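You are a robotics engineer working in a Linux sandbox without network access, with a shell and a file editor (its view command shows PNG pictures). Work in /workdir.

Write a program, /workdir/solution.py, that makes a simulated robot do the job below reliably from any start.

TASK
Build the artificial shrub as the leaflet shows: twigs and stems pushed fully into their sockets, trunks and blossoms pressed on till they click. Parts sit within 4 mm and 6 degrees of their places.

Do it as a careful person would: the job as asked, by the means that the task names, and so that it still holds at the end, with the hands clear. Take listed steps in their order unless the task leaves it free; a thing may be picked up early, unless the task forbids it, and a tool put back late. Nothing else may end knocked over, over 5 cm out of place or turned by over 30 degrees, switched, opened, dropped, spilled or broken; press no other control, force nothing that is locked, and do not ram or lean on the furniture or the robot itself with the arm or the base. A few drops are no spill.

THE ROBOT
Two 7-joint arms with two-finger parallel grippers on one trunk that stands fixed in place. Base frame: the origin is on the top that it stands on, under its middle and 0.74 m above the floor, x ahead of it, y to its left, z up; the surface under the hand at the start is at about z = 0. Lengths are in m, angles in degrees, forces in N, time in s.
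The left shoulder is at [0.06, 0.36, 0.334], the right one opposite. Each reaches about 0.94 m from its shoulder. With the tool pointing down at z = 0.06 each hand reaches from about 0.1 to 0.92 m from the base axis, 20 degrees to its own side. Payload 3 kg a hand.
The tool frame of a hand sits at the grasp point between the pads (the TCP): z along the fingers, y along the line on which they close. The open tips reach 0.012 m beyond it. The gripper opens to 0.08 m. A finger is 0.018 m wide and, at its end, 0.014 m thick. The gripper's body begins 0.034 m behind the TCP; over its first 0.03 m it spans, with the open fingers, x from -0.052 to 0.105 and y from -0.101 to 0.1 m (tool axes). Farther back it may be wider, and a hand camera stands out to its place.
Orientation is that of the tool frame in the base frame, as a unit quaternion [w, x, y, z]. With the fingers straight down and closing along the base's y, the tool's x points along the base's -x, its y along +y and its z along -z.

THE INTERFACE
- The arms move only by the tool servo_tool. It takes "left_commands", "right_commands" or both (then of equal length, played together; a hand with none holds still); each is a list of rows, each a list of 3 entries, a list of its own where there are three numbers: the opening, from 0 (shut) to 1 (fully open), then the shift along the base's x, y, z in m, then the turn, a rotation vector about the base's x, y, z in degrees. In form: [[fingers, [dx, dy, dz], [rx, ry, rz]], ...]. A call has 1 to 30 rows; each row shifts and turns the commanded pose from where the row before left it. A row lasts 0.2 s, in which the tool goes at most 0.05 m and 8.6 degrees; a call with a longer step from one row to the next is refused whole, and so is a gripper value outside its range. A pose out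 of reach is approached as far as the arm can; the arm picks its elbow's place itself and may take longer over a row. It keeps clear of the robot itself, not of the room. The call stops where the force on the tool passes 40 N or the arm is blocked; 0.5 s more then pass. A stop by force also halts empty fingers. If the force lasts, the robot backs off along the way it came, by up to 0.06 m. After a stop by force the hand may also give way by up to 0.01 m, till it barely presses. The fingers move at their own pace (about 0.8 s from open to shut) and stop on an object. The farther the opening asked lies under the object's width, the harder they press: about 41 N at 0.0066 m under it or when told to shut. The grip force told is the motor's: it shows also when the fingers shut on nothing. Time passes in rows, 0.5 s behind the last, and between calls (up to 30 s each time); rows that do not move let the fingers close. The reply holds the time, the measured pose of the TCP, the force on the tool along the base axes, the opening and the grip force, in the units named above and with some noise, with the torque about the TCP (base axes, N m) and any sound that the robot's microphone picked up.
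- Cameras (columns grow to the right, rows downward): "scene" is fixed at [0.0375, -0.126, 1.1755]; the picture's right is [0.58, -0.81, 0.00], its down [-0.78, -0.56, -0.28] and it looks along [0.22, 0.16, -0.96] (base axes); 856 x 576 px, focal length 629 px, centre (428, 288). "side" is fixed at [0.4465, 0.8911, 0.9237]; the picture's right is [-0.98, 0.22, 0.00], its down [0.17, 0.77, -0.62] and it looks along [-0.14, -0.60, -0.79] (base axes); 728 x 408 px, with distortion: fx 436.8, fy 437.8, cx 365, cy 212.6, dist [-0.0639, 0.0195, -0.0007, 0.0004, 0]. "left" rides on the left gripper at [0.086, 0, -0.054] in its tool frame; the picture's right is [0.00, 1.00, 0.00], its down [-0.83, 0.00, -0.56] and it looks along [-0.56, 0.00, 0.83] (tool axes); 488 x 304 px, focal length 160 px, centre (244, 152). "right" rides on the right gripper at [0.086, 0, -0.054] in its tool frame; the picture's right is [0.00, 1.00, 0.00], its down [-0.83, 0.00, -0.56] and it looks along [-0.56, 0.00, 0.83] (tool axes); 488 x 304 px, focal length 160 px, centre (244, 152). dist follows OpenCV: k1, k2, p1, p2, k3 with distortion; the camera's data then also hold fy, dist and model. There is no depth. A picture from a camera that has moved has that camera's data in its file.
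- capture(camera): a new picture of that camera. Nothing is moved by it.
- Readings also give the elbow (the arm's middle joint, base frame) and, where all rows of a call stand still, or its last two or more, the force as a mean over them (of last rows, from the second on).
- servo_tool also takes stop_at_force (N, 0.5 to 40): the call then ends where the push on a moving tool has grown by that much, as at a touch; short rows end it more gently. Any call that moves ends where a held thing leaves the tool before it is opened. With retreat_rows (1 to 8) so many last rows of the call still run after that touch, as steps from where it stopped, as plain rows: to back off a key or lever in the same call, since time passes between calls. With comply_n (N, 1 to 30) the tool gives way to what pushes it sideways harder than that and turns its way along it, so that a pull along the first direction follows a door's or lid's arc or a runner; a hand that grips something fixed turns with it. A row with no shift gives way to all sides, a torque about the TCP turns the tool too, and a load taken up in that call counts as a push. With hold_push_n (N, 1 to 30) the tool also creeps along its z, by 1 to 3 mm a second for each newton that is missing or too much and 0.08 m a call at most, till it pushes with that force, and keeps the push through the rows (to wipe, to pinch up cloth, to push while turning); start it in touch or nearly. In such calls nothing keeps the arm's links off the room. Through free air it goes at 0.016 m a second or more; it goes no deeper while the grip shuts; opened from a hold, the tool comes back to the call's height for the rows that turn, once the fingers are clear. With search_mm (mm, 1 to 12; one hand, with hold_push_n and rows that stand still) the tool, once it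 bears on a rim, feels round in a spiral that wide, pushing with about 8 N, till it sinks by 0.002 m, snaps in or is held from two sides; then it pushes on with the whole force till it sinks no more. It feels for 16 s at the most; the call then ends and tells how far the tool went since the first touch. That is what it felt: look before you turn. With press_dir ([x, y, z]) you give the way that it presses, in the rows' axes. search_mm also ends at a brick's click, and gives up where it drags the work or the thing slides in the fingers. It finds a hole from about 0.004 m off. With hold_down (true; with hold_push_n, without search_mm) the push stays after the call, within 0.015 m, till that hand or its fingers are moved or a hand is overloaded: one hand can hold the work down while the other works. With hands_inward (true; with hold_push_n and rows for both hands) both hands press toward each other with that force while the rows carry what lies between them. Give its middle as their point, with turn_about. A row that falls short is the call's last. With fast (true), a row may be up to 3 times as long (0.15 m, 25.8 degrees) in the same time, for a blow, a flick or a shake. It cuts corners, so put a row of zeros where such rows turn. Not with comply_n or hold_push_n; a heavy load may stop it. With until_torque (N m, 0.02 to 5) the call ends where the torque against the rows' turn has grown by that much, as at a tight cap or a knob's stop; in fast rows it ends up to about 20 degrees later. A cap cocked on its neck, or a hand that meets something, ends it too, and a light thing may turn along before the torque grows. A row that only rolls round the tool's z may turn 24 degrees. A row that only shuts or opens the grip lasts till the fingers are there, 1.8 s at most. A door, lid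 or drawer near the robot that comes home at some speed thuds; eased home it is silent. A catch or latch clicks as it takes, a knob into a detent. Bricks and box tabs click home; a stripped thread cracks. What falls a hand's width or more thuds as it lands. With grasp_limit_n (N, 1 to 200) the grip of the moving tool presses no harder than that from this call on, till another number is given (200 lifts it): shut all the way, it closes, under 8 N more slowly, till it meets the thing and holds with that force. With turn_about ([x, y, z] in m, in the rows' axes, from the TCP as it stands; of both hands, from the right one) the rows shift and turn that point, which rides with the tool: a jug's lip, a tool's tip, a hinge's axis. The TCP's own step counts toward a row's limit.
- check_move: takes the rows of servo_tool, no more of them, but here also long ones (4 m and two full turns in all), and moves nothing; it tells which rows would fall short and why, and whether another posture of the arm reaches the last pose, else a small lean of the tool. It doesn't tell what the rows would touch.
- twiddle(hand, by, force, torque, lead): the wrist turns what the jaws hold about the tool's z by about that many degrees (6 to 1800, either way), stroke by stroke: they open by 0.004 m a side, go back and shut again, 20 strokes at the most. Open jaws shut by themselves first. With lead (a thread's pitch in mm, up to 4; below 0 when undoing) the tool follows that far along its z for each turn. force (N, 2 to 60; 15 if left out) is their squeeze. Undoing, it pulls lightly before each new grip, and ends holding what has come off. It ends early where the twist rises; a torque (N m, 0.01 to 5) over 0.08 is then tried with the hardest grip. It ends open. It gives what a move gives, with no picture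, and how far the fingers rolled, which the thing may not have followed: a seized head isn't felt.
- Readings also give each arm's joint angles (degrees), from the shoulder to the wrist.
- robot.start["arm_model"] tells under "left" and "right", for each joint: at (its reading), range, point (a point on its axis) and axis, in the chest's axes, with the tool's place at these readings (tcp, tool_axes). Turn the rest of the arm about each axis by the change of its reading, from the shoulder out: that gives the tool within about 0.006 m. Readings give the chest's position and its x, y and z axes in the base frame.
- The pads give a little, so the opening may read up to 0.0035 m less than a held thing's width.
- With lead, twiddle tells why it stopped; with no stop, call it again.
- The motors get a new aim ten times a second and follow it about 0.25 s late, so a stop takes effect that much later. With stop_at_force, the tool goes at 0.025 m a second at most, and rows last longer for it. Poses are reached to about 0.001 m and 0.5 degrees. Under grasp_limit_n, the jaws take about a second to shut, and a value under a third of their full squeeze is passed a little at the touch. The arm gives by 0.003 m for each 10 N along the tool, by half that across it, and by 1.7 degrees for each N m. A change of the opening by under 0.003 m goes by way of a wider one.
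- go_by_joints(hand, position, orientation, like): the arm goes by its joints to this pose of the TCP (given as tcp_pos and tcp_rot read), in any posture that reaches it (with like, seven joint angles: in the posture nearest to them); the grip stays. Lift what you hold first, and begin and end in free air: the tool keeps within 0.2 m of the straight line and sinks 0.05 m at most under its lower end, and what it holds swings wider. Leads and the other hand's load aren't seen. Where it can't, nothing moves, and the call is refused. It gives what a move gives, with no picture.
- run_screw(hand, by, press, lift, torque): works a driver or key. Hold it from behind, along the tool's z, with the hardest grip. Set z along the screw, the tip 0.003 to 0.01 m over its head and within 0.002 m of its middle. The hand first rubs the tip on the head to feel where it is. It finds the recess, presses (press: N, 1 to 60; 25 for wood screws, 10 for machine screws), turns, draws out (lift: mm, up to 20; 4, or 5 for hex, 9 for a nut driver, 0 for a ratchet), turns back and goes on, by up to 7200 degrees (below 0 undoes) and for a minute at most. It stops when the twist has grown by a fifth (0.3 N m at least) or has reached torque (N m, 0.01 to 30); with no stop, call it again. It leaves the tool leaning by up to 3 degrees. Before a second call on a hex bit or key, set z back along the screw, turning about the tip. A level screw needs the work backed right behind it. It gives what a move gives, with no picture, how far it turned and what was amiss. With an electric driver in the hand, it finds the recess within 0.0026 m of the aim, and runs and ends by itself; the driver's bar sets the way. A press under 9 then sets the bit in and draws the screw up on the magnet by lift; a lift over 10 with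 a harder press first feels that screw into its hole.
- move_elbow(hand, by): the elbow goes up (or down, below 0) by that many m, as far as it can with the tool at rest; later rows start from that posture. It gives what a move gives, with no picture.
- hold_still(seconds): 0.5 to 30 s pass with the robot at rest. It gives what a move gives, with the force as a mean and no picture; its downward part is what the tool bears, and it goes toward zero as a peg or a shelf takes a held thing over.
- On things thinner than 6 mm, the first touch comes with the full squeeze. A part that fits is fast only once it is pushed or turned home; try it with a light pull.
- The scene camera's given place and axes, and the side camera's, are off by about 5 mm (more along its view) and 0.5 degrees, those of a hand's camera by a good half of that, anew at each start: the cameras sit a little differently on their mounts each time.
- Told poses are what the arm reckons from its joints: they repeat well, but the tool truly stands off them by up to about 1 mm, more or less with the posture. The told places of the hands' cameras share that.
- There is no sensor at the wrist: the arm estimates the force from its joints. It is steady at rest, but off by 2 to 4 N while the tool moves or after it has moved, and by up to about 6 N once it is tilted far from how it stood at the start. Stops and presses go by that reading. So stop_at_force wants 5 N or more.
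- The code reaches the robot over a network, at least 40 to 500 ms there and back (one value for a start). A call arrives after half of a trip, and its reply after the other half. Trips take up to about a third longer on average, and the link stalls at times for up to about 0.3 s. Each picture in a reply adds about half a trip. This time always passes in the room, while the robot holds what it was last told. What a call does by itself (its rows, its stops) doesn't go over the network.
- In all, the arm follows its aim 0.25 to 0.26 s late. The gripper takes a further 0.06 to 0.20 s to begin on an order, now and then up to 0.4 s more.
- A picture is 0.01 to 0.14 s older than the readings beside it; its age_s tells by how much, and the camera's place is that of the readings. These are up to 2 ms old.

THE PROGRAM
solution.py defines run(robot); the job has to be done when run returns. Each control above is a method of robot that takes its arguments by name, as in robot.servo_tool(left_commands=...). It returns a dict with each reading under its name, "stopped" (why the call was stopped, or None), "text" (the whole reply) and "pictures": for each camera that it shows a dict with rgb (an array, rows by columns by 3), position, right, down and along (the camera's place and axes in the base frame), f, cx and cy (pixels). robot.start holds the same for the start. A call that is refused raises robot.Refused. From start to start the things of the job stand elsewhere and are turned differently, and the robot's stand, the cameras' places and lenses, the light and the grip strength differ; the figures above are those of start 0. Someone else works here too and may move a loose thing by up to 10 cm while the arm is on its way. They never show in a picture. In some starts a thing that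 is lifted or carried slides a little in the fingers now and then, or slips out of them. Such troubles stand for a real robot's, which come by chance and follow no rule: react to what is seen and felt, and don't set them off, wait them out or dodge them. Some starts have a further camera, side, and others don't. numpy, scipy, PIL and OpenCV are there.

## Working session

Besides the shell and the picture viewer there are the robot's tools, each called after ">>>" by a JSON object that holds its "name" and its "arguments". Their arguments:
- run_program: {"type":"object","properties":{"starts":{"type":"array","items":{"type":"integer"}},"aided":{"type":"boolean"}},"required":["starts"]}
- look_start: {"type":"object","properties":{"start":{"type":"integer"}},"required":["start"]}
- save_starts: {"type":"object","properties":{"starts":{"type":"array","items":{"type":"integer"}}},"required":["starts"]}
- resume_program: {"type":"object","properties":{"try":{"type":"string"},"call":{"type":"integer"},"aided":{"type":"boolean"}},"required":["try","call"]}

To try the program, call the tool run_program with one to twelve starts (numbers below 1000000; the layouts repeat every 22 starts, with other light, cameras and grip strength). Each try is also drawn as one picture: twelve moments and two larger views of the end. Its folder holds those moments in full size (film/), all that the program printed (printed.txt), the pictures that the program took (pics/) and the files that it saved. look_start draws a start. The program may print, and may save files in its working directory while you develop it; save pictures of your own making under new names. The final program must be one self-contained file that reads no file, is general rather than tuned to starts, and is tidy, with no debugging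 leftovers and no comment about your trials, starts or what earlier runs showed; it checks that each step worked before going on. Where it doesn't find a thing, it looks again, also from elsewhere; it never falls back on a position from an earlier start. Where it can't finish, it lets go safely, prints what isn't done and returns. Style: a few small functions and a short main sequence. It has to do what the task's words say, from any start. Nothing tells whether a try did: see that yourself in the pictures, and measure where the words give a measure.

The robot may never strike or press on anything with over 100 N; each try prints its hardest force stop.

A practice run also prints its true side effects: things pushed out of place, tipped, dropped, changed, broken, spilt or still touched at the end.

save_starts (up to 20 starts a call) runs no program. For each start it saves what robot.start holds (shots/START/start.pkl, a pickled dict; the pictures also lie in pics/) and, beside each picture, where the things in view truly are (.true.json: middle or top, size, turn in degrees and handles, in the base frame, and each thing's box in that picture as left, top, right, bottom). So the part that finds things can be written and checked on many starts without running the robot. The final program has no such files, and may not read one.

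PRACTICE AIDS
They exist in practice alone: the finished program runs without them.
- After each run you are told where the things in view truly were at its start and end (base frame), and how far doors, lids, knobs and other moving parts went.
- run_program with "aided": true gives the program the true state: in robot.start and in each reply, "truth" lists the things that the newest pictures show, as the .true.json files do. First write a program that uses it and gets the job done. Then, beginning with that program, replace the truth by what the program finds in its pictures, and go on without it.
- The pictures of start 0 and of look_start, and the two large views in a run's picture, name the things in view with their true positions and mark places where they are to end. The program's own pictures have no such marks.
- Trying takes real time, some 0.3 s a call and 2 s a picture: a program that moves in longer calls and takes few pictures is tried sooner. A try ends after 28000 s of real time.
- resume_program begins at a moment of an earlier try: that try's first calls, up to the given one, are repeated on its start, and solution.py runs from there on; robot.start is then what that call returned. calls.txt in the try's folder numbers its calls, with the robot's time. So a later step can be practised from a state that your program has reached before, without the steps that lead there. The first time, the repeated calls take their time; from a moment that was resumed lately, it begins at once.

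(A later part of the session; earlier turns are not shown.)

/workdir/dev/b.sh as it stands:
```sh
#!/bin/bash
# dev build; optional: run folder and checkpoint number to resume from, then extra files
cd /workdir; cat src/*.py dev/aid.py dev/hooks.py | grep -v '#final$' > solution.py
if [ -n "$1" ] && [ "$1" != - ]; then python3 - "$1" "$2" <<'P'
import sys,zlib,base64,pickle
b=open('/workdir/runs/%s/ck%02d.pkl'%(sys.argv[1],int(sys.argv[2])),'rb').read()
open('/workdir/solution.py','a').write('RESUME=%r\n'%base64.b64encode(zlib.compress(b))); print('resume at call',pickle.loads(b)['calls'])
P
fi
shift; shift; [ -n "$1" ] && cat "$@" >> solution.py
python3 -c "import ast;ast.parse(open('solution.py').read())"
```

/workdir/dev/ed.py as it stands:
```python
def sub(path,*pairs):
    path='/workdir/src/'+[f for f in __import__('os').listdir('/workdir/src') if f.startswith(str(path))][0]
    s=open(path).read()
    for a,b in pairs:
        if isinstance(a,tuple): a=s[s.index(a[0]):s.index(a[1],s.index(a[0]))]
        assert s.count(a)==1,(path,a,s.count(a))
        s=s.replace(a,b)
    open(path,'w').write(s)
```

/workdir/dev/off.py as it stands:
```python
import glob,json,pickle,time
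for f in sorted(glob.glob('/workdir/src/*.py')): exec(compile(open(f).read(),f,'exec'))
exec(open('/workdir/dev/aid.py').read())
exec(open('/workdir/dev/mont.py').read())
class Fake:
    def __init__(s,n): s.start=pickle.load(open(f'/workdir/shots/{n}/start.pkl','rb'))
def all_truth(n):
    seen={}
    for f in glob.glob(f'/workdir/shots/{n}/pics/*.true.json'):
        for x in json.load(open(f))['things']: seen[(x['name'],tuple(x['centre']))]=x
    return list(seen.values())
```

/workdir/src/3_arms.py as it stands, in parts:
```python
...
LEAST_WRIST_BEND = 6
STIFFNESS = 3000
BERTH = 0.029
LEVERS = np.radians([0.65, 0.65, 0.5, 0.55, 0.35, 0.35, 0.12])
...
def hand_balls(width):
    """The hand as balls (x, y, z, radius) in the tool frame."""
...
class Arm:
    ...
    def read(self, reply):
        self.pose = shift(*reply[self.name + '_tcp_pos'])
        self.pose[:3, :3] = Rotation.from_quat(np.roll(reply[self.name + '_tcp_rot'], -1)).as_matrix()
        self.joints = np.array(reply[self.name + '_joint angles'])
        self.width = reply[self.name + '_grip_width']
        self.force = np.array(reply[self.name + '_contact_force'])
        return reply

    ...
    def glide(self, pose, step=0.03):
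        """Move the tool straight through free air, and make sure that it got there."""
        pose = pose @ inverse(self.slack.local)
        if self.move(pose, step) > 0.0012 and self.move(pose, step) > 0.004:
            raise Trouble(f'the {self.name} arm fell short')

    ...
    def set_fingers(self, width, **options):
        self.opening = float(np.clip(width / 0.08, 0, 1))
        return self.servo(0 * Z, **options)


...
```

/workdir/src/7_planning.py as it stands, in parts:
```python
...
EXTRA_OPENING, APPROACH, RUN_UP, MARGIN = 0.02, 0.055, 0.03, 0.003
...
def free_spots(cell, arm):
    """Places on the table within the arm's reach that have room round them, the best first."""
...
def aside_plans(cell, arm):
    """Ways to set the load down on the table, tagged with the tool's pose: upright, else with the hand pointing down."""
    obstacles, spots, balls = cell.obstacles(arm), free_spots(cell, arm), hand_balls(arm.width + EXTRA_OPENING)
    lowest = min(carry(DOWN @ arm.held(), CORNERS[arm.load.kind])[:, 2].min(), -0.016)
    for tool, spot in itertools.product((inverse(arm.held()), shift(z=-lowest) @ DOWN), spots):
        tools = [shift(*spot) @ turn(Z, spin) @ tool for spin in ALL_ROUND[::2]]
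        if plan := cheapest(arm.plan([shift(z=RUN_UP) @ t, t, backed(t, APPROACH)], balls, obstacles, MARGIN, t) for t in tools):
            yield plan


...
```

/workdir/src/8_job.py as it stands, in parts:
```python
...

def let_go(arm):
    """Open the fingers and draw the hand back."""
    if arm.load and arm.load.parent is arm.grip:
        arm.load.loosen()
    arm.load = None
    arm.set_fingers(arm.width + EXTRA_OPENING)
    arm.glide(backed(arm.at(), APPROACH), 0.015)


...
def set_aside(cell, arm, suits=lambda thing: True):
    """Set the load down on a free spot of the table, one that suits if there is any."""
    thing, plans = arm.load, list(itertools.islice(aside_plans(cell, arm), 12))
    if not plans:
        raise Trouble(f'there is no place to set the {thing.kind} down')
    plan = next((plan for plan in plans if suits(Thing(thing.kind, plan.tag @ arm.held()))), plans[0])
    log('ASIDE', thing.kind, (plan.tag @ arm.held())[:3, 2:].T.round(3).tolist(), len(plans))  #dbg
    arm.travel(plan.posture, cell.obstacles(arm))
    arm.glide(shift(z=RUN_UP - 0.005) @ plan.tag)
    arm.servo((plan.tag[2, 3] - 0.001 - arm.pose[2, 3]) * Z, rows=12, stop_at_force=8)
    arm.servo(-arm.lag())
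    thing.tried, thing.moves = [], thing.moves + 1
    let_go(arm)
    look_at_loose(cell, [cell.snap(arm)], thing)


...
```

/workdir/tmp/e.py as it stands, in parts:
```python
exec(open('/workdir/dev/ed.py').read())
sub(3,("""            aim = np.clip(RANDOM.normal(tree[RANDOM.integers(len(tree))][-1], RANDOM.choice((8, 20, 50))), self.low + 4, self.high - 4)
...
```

```bash
cd /workdir && grep -h RESULT runs/082_start*/log.txt | cut -c1-210 | sort -k3,3 | head -90; cat dev/gb5.py
```

```text
 396 #268 RESULT ok blossom w39 at [ 1. -7. 23.] y[ 0.8 -0.4 -0.4] z[-0.1 -0.1 -1. ] tilt 54 got 41 there 41 ends 60
 413 #264 RESULT fail pick twig w57 at [-15. -11. 121.] y[-0.3  0.8 -0.4] z[ 0.2 -0.7 -0.7] tilt 75 [0, 35] the left arm was stopped
 435 #259 RESULT fail pick upper w51 at [15. -3. 67.] y[-0.6  0.4  0.6] z[-0.1  0.  -1. ] tilt 35 [29, 0] the fingers did not close on the upper as they should
 437 #247 RESULT fail aside twig w42 at [ -7. -11. 137.] y[-0.7  0.6  0.4] z[ 0.5  0.7 -0.5] tilt 75 got 36 [0, 41] the left arm was stopped
 438 #263 RESULT ok stem w49 at [11. 10. 65.] y[ 0.7 -0.7 -0.2] z[-0.1  0.  -1. ] tilt 72 got 47 there 47 ends 72
 438 #294 RESULT ok twig w58 at [ 14. -16.  88.] y[-0.6 -0.8  0.2] z[-0.1  0.3 -0.9] tilt 75 got 55 there 55 ends 92
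 445 #290 RESULT fail down twig w51 at [ 16.  17. 122.] y[ 0.6 -0.6 -0.5] z[-0.1 -0.5 -0.9] tilt 75 got 49 there 49 [69, 35] the twig is not where it was
 457 #260 RESULT fail down twig w58 at [-20. -23.  83.] y[ 0.7 -0.6  0.4] z[ 0.7  0.5 -0.5] tilt 75 got 55 there 55 [75, 41] the twig is not where it was
 459 #308 RESULT fail pick twig w27 at [24. -4. 69.] y[-0.4 -0.8 -0.5] z[-0.   0.2 -1. ] tilt 75 [2, 75] the twig is not in the fingers as it was
 460 #279 RESULT ok twig w50 at [-10.   4. 119.] y[-0.9 -0.4 -0.3] z[ 0.3 -0.1 -0.9] tilt 75 got 46 there 46 ends 0
 467 #282 RESULT fail down twig w39 at [-24.  -9. 130.] y[-0.6  0.1 -0.8] z[-0. -0. -1.] tilt 75 got 35 there 35 [29, 55] the twig is not where it was
 470 #285 RESULT ok blossom w23 at [ 1.  1. -4.] y[-0.9  0.5 -0. ] z[-0.1  0.1 -1. ] tilt 178 got 22 there 22 ends 174
 472 #269 RESULT ok twig w38 at [ -9.   9. 129.] y[ 0.5  0.7 -0.4] z[-0.1  0.3 -0.9] tilt 75 got 37 there 35 ends 0
 476 #312 RESULT ok blossom w40 at [-12.  10.  21.] y[-0.7 -0.6 -0.3] z[-0.3 -0.  -1. ] tilt 55 got 42 there 42 ends 56
 492 #333 RESULT fail down stem w44 at [10.  2. 71.] y[-0.7 -0.   0.7] z[-0.1 -0.2 -1. ] tilt 72 got 35 there 35 [55, 75] the stem is not where it was
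 494 #268 RESULT fail down stem w49 at [ 13. -14.  61.] y[ 0.4  0.9 -0. ] z[ 0.1 -0.6 -0.8] tilt 72 got 45 there 45 [66, 40] the stem is not where it was
 495 #303 RESULT ok stem w11 at [ 2.  2. 85.] y[-0.9  0.2  0.3] z[-0.5  0.1 -0.9] tilt 72 got 10 there 10 ends 0
 503 #286 RESULT fail down blossom w23 at [-0. -1. -4.] y[-0.6  0.8 -0.1] z[ 0.1  0.5 -0.9] tilt 178 got 22 there 22 [75, 42] the blossom is not where it was
 504 #307 RESULT ok blossom w34 at [ 3.  5. 15.] y[-0.3  0.4 -0.8] z[-0.2  0.1 -1. ] tilt 54 got 36 there 36 ends 69
 506 #335 RESULT ok stem w41 at [-18.   5.  71.] y[0.8 0.4 0.4] z[-0.3 -0.4 -0.9] tilt 72 got 38 there 38 ends 0
 513 #293 RESULT fail down stem w48 at [10.  8. 60.] y[-0.8  0.6  0. ] z[ 0.3 -0.4 -0.9] tilt 72 got 45 there 45 [55, 64] the stem is not where it was
 514 #309 RESULT ok upper w53 at [  5. -10.  38.] y[-0.7 -0.  -0.7] z[-0.1 -0.  -1. ] tilt 93 got 52 there 52 ends 97
 527 #358 RESULT fail down blossom w21 at [ 9. -8. -4.] y[-0.5 -0.8  0.1] z[ 0.2  0.6 -0.8] tilt 179 got 22 there 21 [55, 41] the blossom is not where it was
 531 #292 RESULT ok twig w35 at [ 14.  -6. 131.] y[0.1 0.8 0.5] z[-0.  -0.6 -0.8] tilt 75 got 34 there 34 ends 0
 540 #331 RESULT ok stem w45 at [13.  8. 73.] y[-0.8 -0.1  0.6] z[-0.5 -0.3 -0.8] tilt 72 got 44 there 44 ends 0
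 540 #359 RESULT ok stem w37 at [14. -7. 78.] y[ 0.5 -0.3 -0.8] z[-0.2 -0.1 -1. ] tilt 72 got 33 there 33 ends 0
 542 #310 RESULT ok blossom w41 at [12. -0. 16.] y[-0.1 -1.  -0.2] z[-0.7  0.4 -0.6] tilt 56 got 43 there 43 ends 15
 545 #330 RESULT fail down lower w16 at [ -1. -29.  78.] y[-1.   0.   0.3] z[-0.5  0.4 -0.7] tilt 69 got 15 there 15 [42, 35] the lower is not where it was
 552 #317 RESULT fail down stem w11 at [-3. -5. 83.] y[-0.6  0.7  0.3] z[ 0.  -0.1 -1. ] tilt 72 got 10 there 10 [30, 64] the stem is not where it was
 556 #332 RESULT ok blossom w23 at [ 1. -4. -4.] y[-1.  -0.1 -0.2] z[-0.2 -0.1 -1. ] tilt 179 got 22 there 22 ends 168
 563 #384 RESULT fail down lower w40 at [ 3. -8. 96.] y[ 0.6 -0.4 -0.7] z[-0.5  0.2 -0.8] tilt 72 got 31 there 31 [51, 41] the lower is not where it was
 567 #315 RESULT fail down twig w28 at [ -1.  -3. 141.] y[-0.7  0.6 -0.3] z[ 0.  -0.3 -1. ] tilt 75 got 22 there 22 [42, 40] the twig is not where it was
 569 #382 RESULT ok stem w37 at [ 9. -3. 74.] y[ 0.5 -0.4 -0.8] z[-0.2  0.1 -1. ] tilt 72 got 34 there 33 ends 91
 574 #355 RESULT fail down stem w38 at [-6. -8. 72.] y[0.4 0.  0.9] z[-0.8 -0.1 -0.7] tilt 72 got 35 there 35 [64, 55] the stem is not where it was
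 580 #355 RESULT ok stem w49 at [-14.  15.  64.] y[0.5 0.9 0.2] z[-0.7  0.4 -0.7] tilt 72 got 46 there 46 ends 0
 583 #335 RESULT fail down lower w18 at [  4. -32.  87.] y[0.7 0.6 0.2] z[-0.5 -0.3 -0.8] tilt 69 got 14 there 14 [34, 63] the lower is not where it was
 590 #400 RESULT ok blossom w21 at [-4. 10. -1.] y[ 0.9  0.3 -0.1] z[-0.2 -0.  -1. ] tilt 180 got 22 there 22 ends 179
 590 #405 RESULT ok stem w11 at [ 4.  8. 81.] y[ 0.9 -0.4 -0.1] z[-0.1  0.2 -1. ] tilt 72 got 9 there 9 ends 69
 591 #339 RESULT ok blossom w23 at [ 5. -3. -4.] y[0.5 0.9 0. ] z[-0.  -0.1 -1. ] tilt 177 got 22 there 22 ends 177
 592 #356 RESULT fail down blossom w22 at [ 7.  9. -3.] y[-0.8  0.6 -0.2] z[ 0.4 -0.2 -0.9] tilt 179 got 22 there 22 [42, 42] the blossom is not where it was
 603 #338 RESULT ok stem w39 at [10. -8. 75.] y[ 0.6 -0.1 -0.8] z[-0.  -0.2 -1. ] tilt 72 got 35 there 35 ends 0
 608 #349 RESULT fail pick blossom w21 at [-9. -2. -4.] y[-0.2  1.   0.1] z[-0.1  0.1 -1. ] tilt 179 [0, 64] the fingers did not close on the blossom as they should
 619 #381 RESULT ok stem w34 at [-9. -1. 73.] y[0.2 0.4 0.9] z[ 0.  -0.2 -1. ] tilt 72 got 32 there 32 ends 74
 619 #381 RESULT ok twig w50 at [ -8.   2. 120.] y[-0.8 -0.5 -0.3] z[-0.2  0.  -1. ] tilt 75 got 47 there 47 ends 0
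 621 #359 RESULT ok stem w11 at [-1. -3. 87.] y[-0.7 -0.6 -0.3] z[-0.2  0.1 -1. ] tilt 72 got 10 there 10 ends 74
 621 #422 RESULT fail down lower w17 at [30. -2. 54.] y[-0.1  0.7  0.7] z[-0.6 -0.7 -0.4] tilt 116 got 14 there 14 [34, 62] the lower is not where it was
 621 #422 RESULT upper none
 622 #361 RESULT fail pick lower w16 at [ -8. -34.  85.] y[ 0.5 -0.6 -0.6] z[-0.  -0.1 -1. ] tilt 72 [0, 64] the lower is not in the fingers as it was
 623 #378 RESULT fail down lower w15 at [  5. -38.  83.] y[-0.8 -0.2 -0.6] z[ 0.5  0.  -0.8] tilt 69 got 13 there 13 [33, 42] the lower is not where it was
 632 #358 RESULT ok blossom w23 at [ 0.  7. -3.] y[ 1.  -0.1 -0.1] z[-0.1 -0.  -1. ] tilt 179 got 22 there 22 ends 178
 637 #368 RESULT fail pick upper w53 at [ 8.  9. 34.] y[0.8 0.1 0.6] z[-0.1 -0.1 -1. ] tilt 93 [65, 64] the upper is not where it was
 640 #434 RESULT fail down upper w52 at [-11. -11.  32.] y[-0.8  0.   0.6] z[-0.4  0.3 -0.8] tilt 93 got 52 there 52 [29, 72] the upper is not where it was
 650 #402 RESULT ok blossom w44 at [-5. -4. 26.] y[-0.6  0.8  0. ] z[ 0.  -0.1 -1. ] tilt 54 got 44 there 44 ends 50
 655 #398 RESULT ok upper w52 at [-12. -10.  32.] y[-0.9  0.   0.4] z[-0.   0.1 -1. ] tilt 93 got 52 there 52 ends 93
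 658 #381 RESULT fail down stem w49 at [-16. -16.  64.] y[ 0.9 -0.4 -0.1] z[-0.6 -0.4 -0.7] tilt 72 got 46 there 46 [66, 63] the stem is not where it was
 658 #405 RESULT ok twig w40 at [-15.  14. 138.] y[-0.3 -0.8  0.6] z[-0.1 -0.1 -1. ] tilt 69 got 38 there 38 ends 0
 658 #406 RESULT fail pick twig w26 at [-16.   1.  66.] y[-0.4  0.8  0.4] z[-0.2  0.3 -0.9] tilt 91 [38, 55] the twig is not where it was
 667 #407 RESULT fail pick stem w42 at [-15.   0.  73.] y[1.  0.2 0.2] z[ 0.2  0.4 -0.9] tilt 71 [10, 42] the left arm was stopped
 672 #381 RESULT ok blossom w22 at [-5.  5. -4.] y[ 0.7  0.7 -0. ] z[ 0.1 -0.3 -1. ] tilt 178 got 23 there 23 ends 171
 692 #402 RESULT fail down twig w59 at [ 14. -16.  86.] y[ 0.5  0.8 -0.2] z[-0.5 -0.5 -0.7] tilt 66 got 55 there 55 [75, 63] the twig is not where it was
 693 #430 RESULT fail down lower w19 at [ 4. 29. 88.] y[-0.8  0.2  0.6] z[-0.6 -0.6 -0.5] tilt 72 got 16 there 15 [35, 55] the lower is not where it was
 705 #408 RESULT fail pick upper w16 at [ 5.  3. 74.] y[-0.5  0.9 -0.1] z[ 0.7 -0.4 -0.6] tilt 34 [28, 63] the upper is not where it was
 707 #433 RESULT fail down twig w56 at [ 14.  16. 105.] y[-0.5  0.8 -0.2] z[-0.7  0.5 -0.5] tilt 75 got 52 there 52 [30, 72] the twig is not where it was
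 712 #434 RESULT fail down blossom w22 at [10. -3. -2.] y[-0.3 -1.  -0. ] z[-0.4  0.3 -0.9] tilt 180 got 23 there 23 [42, 58] the blossom is not where it was
 718 #406 RESULT fail down lower w16 at [  3. -36.  80.] y[1.  0.1 0.3] z[-0.6  0.1 -0.8] tilt 69 got 13 there 13 [34, 40] the lower is not where it was
 718 #481 RESULT ok blossom w43 at [-11.   3.  24.] y[ 0.3  1.  -0. ] z[-0.4  0.  -0.9] tilt 54 got 44 there 44 ends 59
 728 #489 RESULT fail pick stem w14 at [-0. 31. 66.] y[ 0.9 -0.  -0.3] z[ 0.3  0.5 -0.8] tilt 72 [34, 0] the fingers did not close on the stem as they should
 746 #508 RESULT fail down blossom w45 at [-2. -6. 14.] y[ 0.9 -0.3  0.1] z[-0.6  0.1 -0.8] tilt 56 got 44 there 44 [64, 72] the blossom is not where it was
 766 #431 RESULT ok upper w59 at [-13. -11.  27.] y[ 0.7 -0.1 -0.8] z[-0.2  0.1 -1. ] tilt 93 got 60 there 60 ends 100
 767 #438 RESULT fail down stem w37 at [11.  0. 74.] y[-0.4  0.1  0.9] z[-0.3 -0.2 -0.9] tilt 72 got 35 there 35 [55, 64] the stem is not where it was
 767 #514 RESULT ok blossom w23 at [ 1.  6. -4.] y[-1.   0.1 -0. ] z[-0.3 -0.2 -0.9] tilt 179 got 23 there 23 ends 157
 774 #530 RESULT ok twig w51 at [ 14. -13. 118.] y[-0.9 -0.4  0.3] z[-0.2 -0.6 -0.8] tilt 75 got 48 there 48 ends 0
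 792 #535 RESULT fail down lower w16 at [1. 1. 2.] y[ 0.9 -0.4  0.1] z[-0.4 -0.3 -0.9] tilt 128 got 14 there 14 [33, 20] the lower is not where it was
 792 #535 RESULT upper none
 798 #549 RESULT ok blossom w23 at [-1.  5. -5.] y[ 1.   0.  -0.2] z[ 0.  -0.2 -1. ] tilt 180 got 24 there 24 ends 177
 799 #458 RESULT ok blossom w23 at [ 2. -5. -5.] y[ 0.9  0.5 -0.2] z[-0.1 -0.3 -1. ] tilt 180 got 23 there 23 ends 175
 808 #494 RESULT ok blossom w41 at [-1. 17. 19.] y[-1.  -0.  -0.1] z[-0.3  0.1 -1. ] tilt 55 got 43 there 43 ends 59
 819 #500 RESULT ok stem w49 at [15. 14. 64.] y[-0.9  0.4  0. ] z[ 0.2 -0.3 -0.9] tilt 72 got 46 there 46 ends 82
 827 #502 RESULT ok blossom w22 at [-3. 10. -3.] y[0.9 0.3 0.2] z[ 0.4  0.1 -0.9] tilt 180 got 22 there 22 ends 163
 827 #572 RESULT fail down lower w17 at [ -0. -31.  82.] y[ 1.   0.1 -0.1] z[-0.7 -0.3 -0.7] tilt 72 got 14 there 14 [34, 72] the lower is not where it was
 833 #479 RESULT ok blossom w23 at [ 2. -3. -1.] y[0.8 0.5 0. ] z[ 0.1  0.1 -1. ] tilt 178 got 23 there 23 ends 177
 838 #560 RESULT fail down twig w57 at [15. 16. 84.] y[-0.9  0.4  0.3] z[-0.3 -0.4 -0.9] tilt 75 got 53 there 53 [73, 20] the twig is not where it was
 846 #519 RESULT ok blossom w23 at [-4.  2. -3.] y[0.4 0.9 0.1] z[-0.3 -0.1 -1. ] tilt 178 got 22 there 22 ends 165
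 849 #488 RESULT fail pick twig w38 at [-20.  -3. 131.] y[0.5 0.6 0.7] z[-0.2 -0.6 -0.7] tilt 75 [14, 64] the fingers did not close on the twig as they should
 849 #519 RESULT fail down stem w44 at [-10.   3.  70.] y[ 0.8 -0.1  0.6] z[-0.4 -0.1 -0.9] tilt 72 got 25 there 25 [63, 35] the stem is not where it was
 864 #526 RESULT ok blossom w23 at [ 2.  1. -3.] y[-0.7  0.7 -0.1] z[-0.3  0.1 -1. ] tilt 177 got 22 there 22 ends 163
 867 #582 RESULT ok twig w58 at [13. 20. 81.] y[ 0.4 -0.7 -0.5] z[-0.5 -0.2 -0.9] tilt 75 got 56 there 56 ends 100
 868 #598 RESULT fail down stem w43 at [ 3. 17. 79.] y[ 0.1 -0.9  0.3] z[-0.5  0.3 -0.8] tilt 72 got 40 there 40 [34, 60] the stem is not where it was
 875 #488 RESULT ok blossom w23 at [ 0. -3. -5.] y[-0.9 -0.4  0.1] z[-0.  -0.1 -1. ] tilt 179 got 22 there 22 ends 175
 875 #490 RESULT fail pick blossom w23 at [ 4. -5. -1.] y[0.8 0.6 0.1] z[ 0.1  0.1 -1. ] tilt 180 [22, 80] the left arm fell short
import sys
_a=sys.argv; exec(open('/workdir/dev/gb.py').read().split("if __name__=='__main__':\n    lo")[0]); sys.argv=_a
H=[int(x) for x in open('/workdir/tmp/hard.txt')][int(sys.argv[1])::2]
for i in H:
    cell,t=case(i); t0=time.time()
    if t.kind=='ring' and t.local[2,2]<-.9: continue
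    pk=pinch_pick(cell,t,cell.loose(*PARTS))
    print(i,t.kind,int(bool(pk)),t.middle().round(2),pk and ((pk.grasp.pose[:3,3]*1000).round(),round(pk.grasp.width,3),(t.at()@pk.grasp.pose)[:3,2].round(1)),'%.0fs'%(time.time()-t0),flush=True)
```

```bash
cd /workdir && export OMP_NUM_THREADS=1 OPENBLAS_NUM_THREADS=1 && python3 - <<'P'
exec(open('/workdir/dev/ed.py').read())
sub(8,("def let_go(arm):","def let_go(arm, extra=EXTRA_OPENING):"),
("""    arm.load = None
    arm.set_fingers(arm.width + EXTRA_OPENING)
    arm.glide(backed""","""    arm.load = None
    arm.set_fingers(arm.width + extra)
    arm.glide(backed"""),
("""thing.moves + 1
    let_go(arm)""","""thing.moves + 1
    let_go(arm, WIDE_OPEN)"""))
sub(7,("free_spots(cell, arm), hand_balls(arm.width + EXTRA_OPENING)","free_spots(cell, arm), hand_balls(WIDE_OPEN)"))
sub(3,("STIFFNESS = 3000\n","WIDE_OPEN = 0.08\nSTIFFNESS = 3000\n"),("np.clip(width / 0.08, 0, 1)","np.clip(width / WIDE_OPEN, 0, 1)"))
P
cat dev/sim.py | head -70; bash dev/b.sh - - dev/x_pinch.py
```

```text
# kinematic stand-in: python3 dev/sim.py [-v] [-r seed] layouts...
exec(open('/workdir/dev/off.py').read())
import sys,traceback
L=load('/workdir/dev/layouts.pkl'); LOG=[]; VERB='-v' in sys.argv
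def log(*a):
    LOG.append(a)
    if VERB and not str(a[0]).startswith(('    push','  measured','  in hand','  seated','  shrub','  ended','  width')): print('%4.0f'%(time.time()-T0),*a,flush=True)
def check(*a,**k): pass
checkpoint=check
def settle(*a,**k): return 1
fit=settle
class Sim:
    Refused=KeyError
    def __init__(s,n): s.start=Fake(n).start; s.hops=0; s.worst=1; s.path=0
    def reply(s,arm,q,text=''):
        T=arm.body(q)[0][0]; n=arm.name; w=arm.opening*.08 if arm.opening else arm.grasp_width
        return {n+'_tcp_pos':T[:3,3],n+'_tcp_rot':np.roll(Rotation.from_matrix(T[:3,:3]).as_quat(),1),n+'_joint angles':q,n+'_grip_width':w,n+'_contact_force':0*Z,'stopped':None,'text':text}
    def go_by_joints(s,hand,position,orientation,like):
        arm=s.cell.arms[hand=='right']; s.hops+=1; s.path+=joint_distance(arm.joints,np.array(like)); return s.reply(arm,np.array(like))
    def servo_tool(s,**k):
        arm=s.cell.arms['right_commands' in k]; q=arm.joints.copy()
        for _ in range(25):
            T=arm.body(np.vstack([q,q+np.eye(7)*.1]))[0]; f=lambda a,b:np.r_[(b-a)[:3,3],np.radians(rotation_between(a,b))*.3]
            e=f(T[0],arm.aim)
            if np.abs(e).max()<1e-5: break
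            J=np.array([f(T[0],t) for t in T[1:]]).T/.1; d=J.T@np.linalg.solve(J@J.T+1e-8*np.eye(6),e); q=np.clip(q+d*min(1,8/np.abs(d).max()),arm.low-[0,0,0,0,0,35,0],arm.high)
        return s.reply(arm,q)
def press_home(arm,seat):
    arm.servo(-seat.at()[:3,2]*(inverse(seat.at())@arm.load.at())[2,3]); return True
_pick=pick_up
def pick_up(cell,pick): pick.arm.grasp_width=pick.grasp.width; _pick(cell,pick)
Cell.snap=lambda s,a:None
Cell.survey=lambda s:None
LYING=[]
def rests(kind):
    from scipy.spatial import ConvexHull
    h=ConvexHull(CORNERS[kind]); c=CLOUDS[kind].mean(0); out=[]
    for tri,eq in zip(h.points[h.simplices],h.equations):
        p=c-eq[:3]*(c@eq[:3]+eq[3]); w=np.linalg.lstsq(np.vstack([tri.T,np.ones(3)]),np.r_[p,1],rcond=None)[0]
        if w.min()>-.02 and eq[2]>-.95:
            T=np.eye(4); T[:3,:3]=Rotation.align_vectors([-Z],[eq[:3]])[0].as_matrix(); m=carry(T,CORNERS[kind]); out.append(shift(*-carry(T,c)[:2],-m[:,2].min())@T)
    if kind=='blossom': out+=[shift(z=.028)@DOWN]*len(out)
    return out
def topple(cell,g):
    for kind in LYING:
        t=cell.loose(kind)[g.integers(len(cell.loose(kind)))]; tree=cKDTree(np.vstack([o.cloud() for o in cell.things if o is not t])[:,:2]); R=rests(kind); c=t.local[:2,3]
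        for i in range(500):
            p=c+g.normal(0,.03+i/2000,2); t.local=shift(*p)@turn(Z,g.uniform(0,360))@R[g.integers(len(R))]
            if tree.query(t.cloud()[:,:2])[0].min()>.01 and .08<p[0]<.6 and min(np.linalg.norm(p-c) for c in((.04,.36),(.04,-.36),(-.03,0)))>.16: break
def world(n,seed=None):
    r=Sim(n); cell=r.cell=Cell(r); cell.things=[Thing(k,p.copy()) for k,p in L[n]]
    for a in cell.arms: a.joints=PARK.copy(); a.aim=a.pose=a.body(PARK)[0][0]
    cell.things=[t for i,t in enumerate(cell.things) if sum(o.kind==t.kind for o in cell.things[:i])<STOCK[t.kind]]
    p=cell.all('planter')[0]; p.local=shift(*p.local[:2,3])@turn(Z,-90)
    if seed:
        g=np.random.default_rng(seed*100+n)
        for t in cell.loose(*PARTS):
            if abs(t.local[2,3])>.004 or t.local[2,2]<.99: continue
            tree=cKDTree(np.vstack([o.cloud() for o in cell.things if o is not t])[:,:2]); old=t.local
            for _ in range(50):
                t.local=shift(*g.uniform(-.07,.07,2))@old@turn(Z,g.uniform(0,360)); p=t.local[:2,3]
                if tree.query(t.cloud()[:,:2])[0].min()>.025 and .04<p[0]<.6 and min(np.linalg.norm(p-c) for c in((.04,.36),(.04,-.36),(-.03,0)))>.13: break
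            else: t.local=old
    topple(cell,np.random.default_rng((seed or 0)*100+n))
    return cell
def job(n,seed=None):
    global SETBACKS
    SETBACKS=5; cell=world(n,seed); t0=time.time(); LOG.clear(); build(cell)
    try:
        for a in cell.arms: cell.park(a)
```

```bash
cd /workdir && export OMP_NUM_THREADS=1 OPENBLAS_NUM_THREADS=1 && grep -n WIDE_OPEN src/* | cut -c1-170; (timeout 560 python3 dev/sim.py 6 7 20 0 3 8 2>&1 | cut -c1-220 > tmp/s1.txt &  timeout 560 python3 dev/sim.py 12 14 15 16 17 18 2>&1 | cut -c1-220 > tmp/s2.txt; wait); cat tmp/s1.txt tmp/s2.txt
```

```text
src/3_arms.py:5:WIDE_OPEN = 0.08
src/3_arms.py:343:        self.opening = float(np.clip(width / WIDE_OPEN, 0, 1))
src/7_planning.py:188:    obstacles, spots, balls = cell.obstacles(arm), free_spots(cell, arm), hand_balls(WIDE_OPEN)
src/8_job.py:195:    let_go(arm, WIDE_OPEN)
6 ok 61s hops 113 path 58 riR-15 loR-15 (r118) blL0 >aside blL15 >aside twR-15 (r67) twL0 twR0 twR0 upR-15 stR45 stR-15 stR-15 (r91) blR-15 (r68) blL0 blR-15
7 ok 62s hops 118 path 52 riR0 loL-120f loR0 twR0 >aside twR0 >aside twL-15 twR0 twL0 twL15 upL30 stL-15 stL0 stL0 blL-15 blR0 (r153) blL30
20 ok 57s hops 108 path 46 riR-15 loR-90f loL0 blL15 >aside stL15 >aside twR-15 twR0 twL0 twR0 (r110) upR15 stR15 stR0 stR-15 blR-15 blR0 blR-15
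0 ok 57s hops 135 path 57 riR-15 loL45 >aside loR0 stR0 >aside twR15 >aside twR15 twL-15 twL0 twL-15 upR0 stL-15 stL0 stR0 blL-15 (r72) blR15 (r84) blL30
3 ok 73s hops 127 path 54 riR-15 loR15 >aside loR0 upR0 >aside blL0 >aside stL0 >aside twR-15 twR15 twL-15 (r100) twR0 upL0 stL15 stR15 stL15 blL0 blR15 blR-15
8 ok 64s hops 119 path 56 riR-15 loL-45 stL0 >aside blR0 >aside twR0 >aside twL-15 twR0 twL15 (r62) twL15 upR0 (r78) stL-15 stL0 stL0 blL15 blL15 blL30
12 ok 74s hops 125 path 56 riR-15 loR-15 >aside loR0 blL0 >aside (r98) blL0 (r129) >aside twR-15 twR0 twL-15 twL60 >aside twR0 upR0 stL0 stL-15 stL15 blL0 blR0 blL0 (r83)
14 ok 65s hops 115 path 50 riR0 loR30 twR0 >aside twL-15 twL-15 twR-15 twL60 >aside twL0 upR0 stR0 stL0 stL15 blL-15 blR-15 blL15 (r111) (r134)
15 ok 58s hops 112 path 46 riR-15 loL0 blL-15 >aside twL0 >aside stL0 >aside blL15 >aside twR-15 twL0 (r68) twR0 twR0 upR-15 stR-15 stR0 stR30 blR-15 (r153) blR0 blR30
16 ok 77s hops 119 path 54 riL0 loR0 blL0 >aside twR0 >aside twR-15 twR0 twL-15 (r101) twR0 upR0 stL-15 stR-15 stR30 blL0 blL15 blR-45 >aside (r62) blL0
17 ok 57s hops 110 path 48 riL-15 loR0 twL-15 twL0 twR0 (r66) twL0 (r140) upL-15 stL-15 (r69) stR0 stL0 blL15 blL15 blL30
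18 ok 63s hops 120 path 54 riL15 loR-15 twR0 >aside upR0 >aside twL-15 twL15 twR-15 (r104) twL-15 upL0 stR15 stL0 stR15 blL15 blL15 blL30
```

>>> {"name": "run_program", "arguments": {"starts": [4,19,9,13], "aided": true}}

```text
start 4: the program ran to its end; ended at 836 s after 493 calls; force stops 2, the hardest at 40 N; side effects: fc twig3 on the floor; picture: runs/083_start4/film.png
truly, at the start (base frame, m): green moss ring middle [0.271, -0.426, 0.008], turned -88.0 degrees; leafy twig middle [0.432, 0.435, 0.076], turned 174.0 degrees; leafy twig middle [0.169, 0.009, 0.076], turned 123.0 degrees; leafy twig middle [0.392, 0.241, 0.076], turned 163.0 degrees; leafy twig middle [0.485, -0.039, 0.076], turned -132.0 degrees; flower stem middle [0.242, -0.298, 0.045], turned 21.0 degrees; flower stem middle [0.451, -0.206, 0.045], turned -173.0 degrees; flower stem middle [0.376, -0.53, 0.045], turned 64.0 degrees; long lower trunk middle [0.098, 0.194, 0.053], turned -162.0 degrees; short upper trunk middle [0.269, 0.342, 0.04], turned -130.0 degrees; pink camellia blossom middle [0.162, -0.165, 0.015], turned -21.0 degrees; pink camellia blossom middle [0.188, -0.451, 0.015], turned 169.0 degrees; pink camellia blossom middle [0.454, -0.378, 0.015], turned -106.0 degrees; leaflet middle [0.618, -0.39, 0.133], turned -89.0 degrees; leaflet middle [0.896, 0.3, 0.133], turned 90.0 degrees; stem block middle [0.36, -0.29, 0.013], turned -90.0 degrees
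truly, at the end (base frame, m): green moss ring middle [0.271, -0.426, 0.008], turned -88.0 degrees; leafy twig middle [0.432, 0.435, 0.076], turned 174.0 degrees; leafy twig middle [0.51, 0.131, 0.076], turned 0.0 degrees; leafy twig middle [0.392, 0.241, 0.076], turned 163.0 degrees; leafy twig middle [-0.673, 1.122, -0.717], turned 39.0 degrees; flower stem middle [0.571, 0.04, 0.045], turned 152.0 degrees; flower stem middle [0.539, 0.28, 0.045], turned 91.0 degrees; flower stem middle [0.389, -0.528, 0.045], turned 30.0 degrees; long lower trunk middle [0.548, -0.068, 0.035], turned 116.0 degrees; short upper trunk middle [0.571, 0.458, 0.009], turned -46.0 degrees; pink camellia blossom middle [0.195, -0.193, 0.015], turned -7.0 degrees; pink camellia blossom middle [0.188, -0.451, 0.015], turned 169.0 degrees; pink camellia blossom middle [0.433, -0.273, 0.015], turned -133.0 degrees
prep the blossom is not where it was

start 19: the program ran to its end; ended at 840 s after 575 calls; force stops 0; side effects: none; picture: runs/083_start19/film.png
truly, at the start (base frame, m): green moss ring middle [0.275, -0.394, 0.008], turned 121.0 degrees; leafy twig middle [0.46, 0.505, 0.076], turned -95.0 degrees; leafy twig middle [0.203, 0.46, 0.076], turned 62.0 degrees; leafy twig middle [0.152, 0.139, 0.076], turned -171.0 degrees; leafy twig middle [0.499, 0.101, 0.076], turned -144.0 degrees; flower stem middle [0.45, -0.065, 0.045], turned 83.0 degrees; flower stem middle [0.094, -0.149, 0.045], turned -148.0 degrees; flower stem middle [0.362, -0.246, 0.055], turned -37.0 degrees; long lower trunk middle [0.279, 0.33, 0.061], turned -91.0 degrees; short upper trunk middle [0.461, 0.291, 0.04], turned 76.0 degrees; pink camellia blossom middle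 [0.12, 0.046, 0.015], turned 160.0 degrees; pink camellia blossom middle [0.228, -0.197, 0.015], turned 99.0 degrees; pink camellia blossom middle [0.443, -0.343, 0.015], turned -81.0 degrees; leaflet middle [0.609, -0.334, 0.133], turned -93.0 degrees; weighted white planter middle [0.32, 0.05, 0.04], turned -90.0 degrees; twig block middle [0.37, 0.32, 0.013], turned -90.0 degrees
truly, at the end (base frame, m): green moss ring middle [0.275, -0.394, 0.008], turned 121.0 degrees; leafy twig middle [0.46, 0.505, 0.076], turned -95.0 degrees; leafy twig middle [0.502, -0.008, 0.023], turned -54.0 degrees; leafy twig middle [0.571, -0.009, 0.076], turned -30.0 degrees; leafy twig middle [0.499, 0.101, 0.076], turned -144.0 degrees; flower stem middle [0.57, 0.471, 0.045], turned 120.0 degrees; flower stem middle [0.094, -0.149, 0.045], turned -148.0 degrees; flower stem middle [0.51, 0.381, 0.045], turned 180.0 degrees; long lower trunk middle [0.448, -0.158, 0.053], turned 6.0 degrees; short upper trunk middle [0.557, 0.218, 0.009], turned 143.0 degrees; pink camellia blossom middle [0.23, -0.217, 0.015], turned 69.0 degrees; pink camellia blossom middle [0.208, -0.101, 0.015], turned 3.0 degrees; pink camellia blossom middle [0.443, -0.343, 0.015], turned -81.0 degrees
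prep the right arm fell short

start 9: the program ran to its end; ended at 908 s after 540 calls; force stops 6, the hardest at 51 N; side effects: fc stem1 is still touched; picture: runs/083_start9/film.png
truly, at the start (base frame, m): green moss ring middle [0.453, -0.29, 0.008], turned 10.0 degrees; leafy twig middle [0.385, 0.488, 0.076], turned -146.0 degrees; leafy twig middle [0.551, 0.251, 0.076], turned 120.0 degrees; leafy twig middle [0.46, -0.06, 0.076], turned -94.0 degrees; leafy twig middle [0.37, 0.082, 0.086], turned -45.0 degrees; flower stem middle [0.212, -0.21, 0.045], turned -11.0 degrees; flower stem middle [0.356, -0.298, 0.055], turned -49.0 degrees; flower stem middle [0.135, -0.486, 0.045], turned 144.0 degrees; long lower trunk middle [0.257, 0.343, 0.053], turned -108.0 degrees; short upper trunk middle [0.144, 0.195, 0.04], turned 59.0 degrees; pink camellia blossom middle [0.166, 0.033, 0.015], turned 161.0 degrees; pink camellia blossom middle [0.165, -0.074, 0.015], turned -27.0 degrees; pink camellia blossom middle [0.452, -0.418, 0.015], turned 45.0 degrees; weighted white planter middle [0.32, -0.05, 0.04], turned -90.0 degrees; leaflet middle [0.607, -0.362, 0.133], turned -88.0 degrees; stem block middle [0.356, -0.298, 0.013], turned -94.0 degrees
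truly, at the end (base frame, m): green moss ring middle [0.469, -0.298, 0.008], turned 9.0 degrees; leafy twig middle [0.385, 0.488, 0.076], turned -146.0 degrees; leafy twig middle [0.418, 0.133, 0.023], turned -162.0 degrees; leafy twig middle [0.628, 0.155, 0.023], turned 179.0 degrees; leafy twig middle [0.364, 0.082, 0.086], turned -46.0 degrees; flower stem middle [0.274, -0.289, 0.045], turned 58.0 degrees; flower stem middle [0.125, 0.796, 0.487], turned 93.0 degrees; flower stem middle [0.135, -0.486, 0.045], turned 144.0 degrees; long lower trunk middle [0.497, -0.238, 0.023], turned -156.0 degrees; short upper trunk middle [0.189, -0.153, 0.009], turned 170.0 degrees; pink camellia blossom middle [0.573, -0.021, 0.015], turned -145.0 degrees; pink camellia blossom middle [0.165, -0.074, 0.015], turned -27.0 degrees; pink camellia blossom middle [0.319, -0.543, 0.015], turned 109.0 degrees

start 13: the program ran to its end; ended at 936 s after 624 calls; force stops 1, the hardest at 42 N; side effects: none; picture: runs/083_start13/film.png
truly, at the start (base frame, m): green moss ring middle [0.229, -0.369, 0.008], turned -117.0 degrees; leafy twig middle [0.536, 0.481, 0.076], turned -144.0 degrees; leafy twig middle [0.508, 0.361, 0.086], turned -47.0 degrees; leafy twig middle [0.335, 0.199, 0.076], turned 170.0 degrees; leafy twig middle [0.46, 0.071, 0.076], turned 68.0 degrees; flower stem middle [0.305, -0.108, 0.045], turned 95.0 degrees; flower stem middle [0.286, -0.249, 0.045], turned -76.0 degrees; flower stem middle [0.409, -0.361, 0.045], turned 159.0 degrees; long lower trunk middle [0.23, 0.442, 0.053], turned -45.0 degrees; short upper trunk middle [0.214, 0.081, 0.04], turned 74.0 degrees; pink camellia blossom middle [0.438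, -0.241, 0.015], turned -85.0 degrees; pink camellia blossom middle [0.159, -0.055, 0.015], turned -30.0 degrees; pink camellia blossom middle [0.047, -0.207, 0.015], turned -161.0 degrees; leaflet middle [0.612, -0.303, 0.133], turned -90.0 degrees; stem block middle [0.36, -0.19, 0.013], turned -90.0 degrees; weighted white planter middle [0.32, 0.05, 0.04], turned -90.0 degrees
truly, at the end (base frame, m): green moss ring middle [0.229, -0.369, 0.008], turned -117.0 degrees; leafy twig middle [0.536, 0.481, 0.076], turned -144.0 degrees; leafy twig middle [0.39, 0.378, 0.076], turned 29.0 degrees; leafy twig middle [0.335, 0.198, 0.076], turned 169.0 degrees; leafy twig middle [0.481, 0.08, 0.076], turned -150.0 degrees; flower stem middle [0.305, -0.108, 0.045], turned 95.0 degrees; flower stem middle [0.287, 0.542, 0.017], turned -146.0 degrees; flower stem middle [0.57, 0.048, 0.045], turned 30.0 degrees; long lower trunk middle [0.185, -0.168, 0.033], turned -125.0 degrees; short upper trunk middle [0.342, -0.431, 0.009], turned -71.0 degrees; pink camellia blossom middle [0.463, -0.128, 0.015], turned 148.0 degrees; pink camellia blossom middle [0.418, 0.23, 0.015], turned 46.0 degrees; pink camellia blossom middle [0.047, -0.207, 0.015], turned -161.0 degrees
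```

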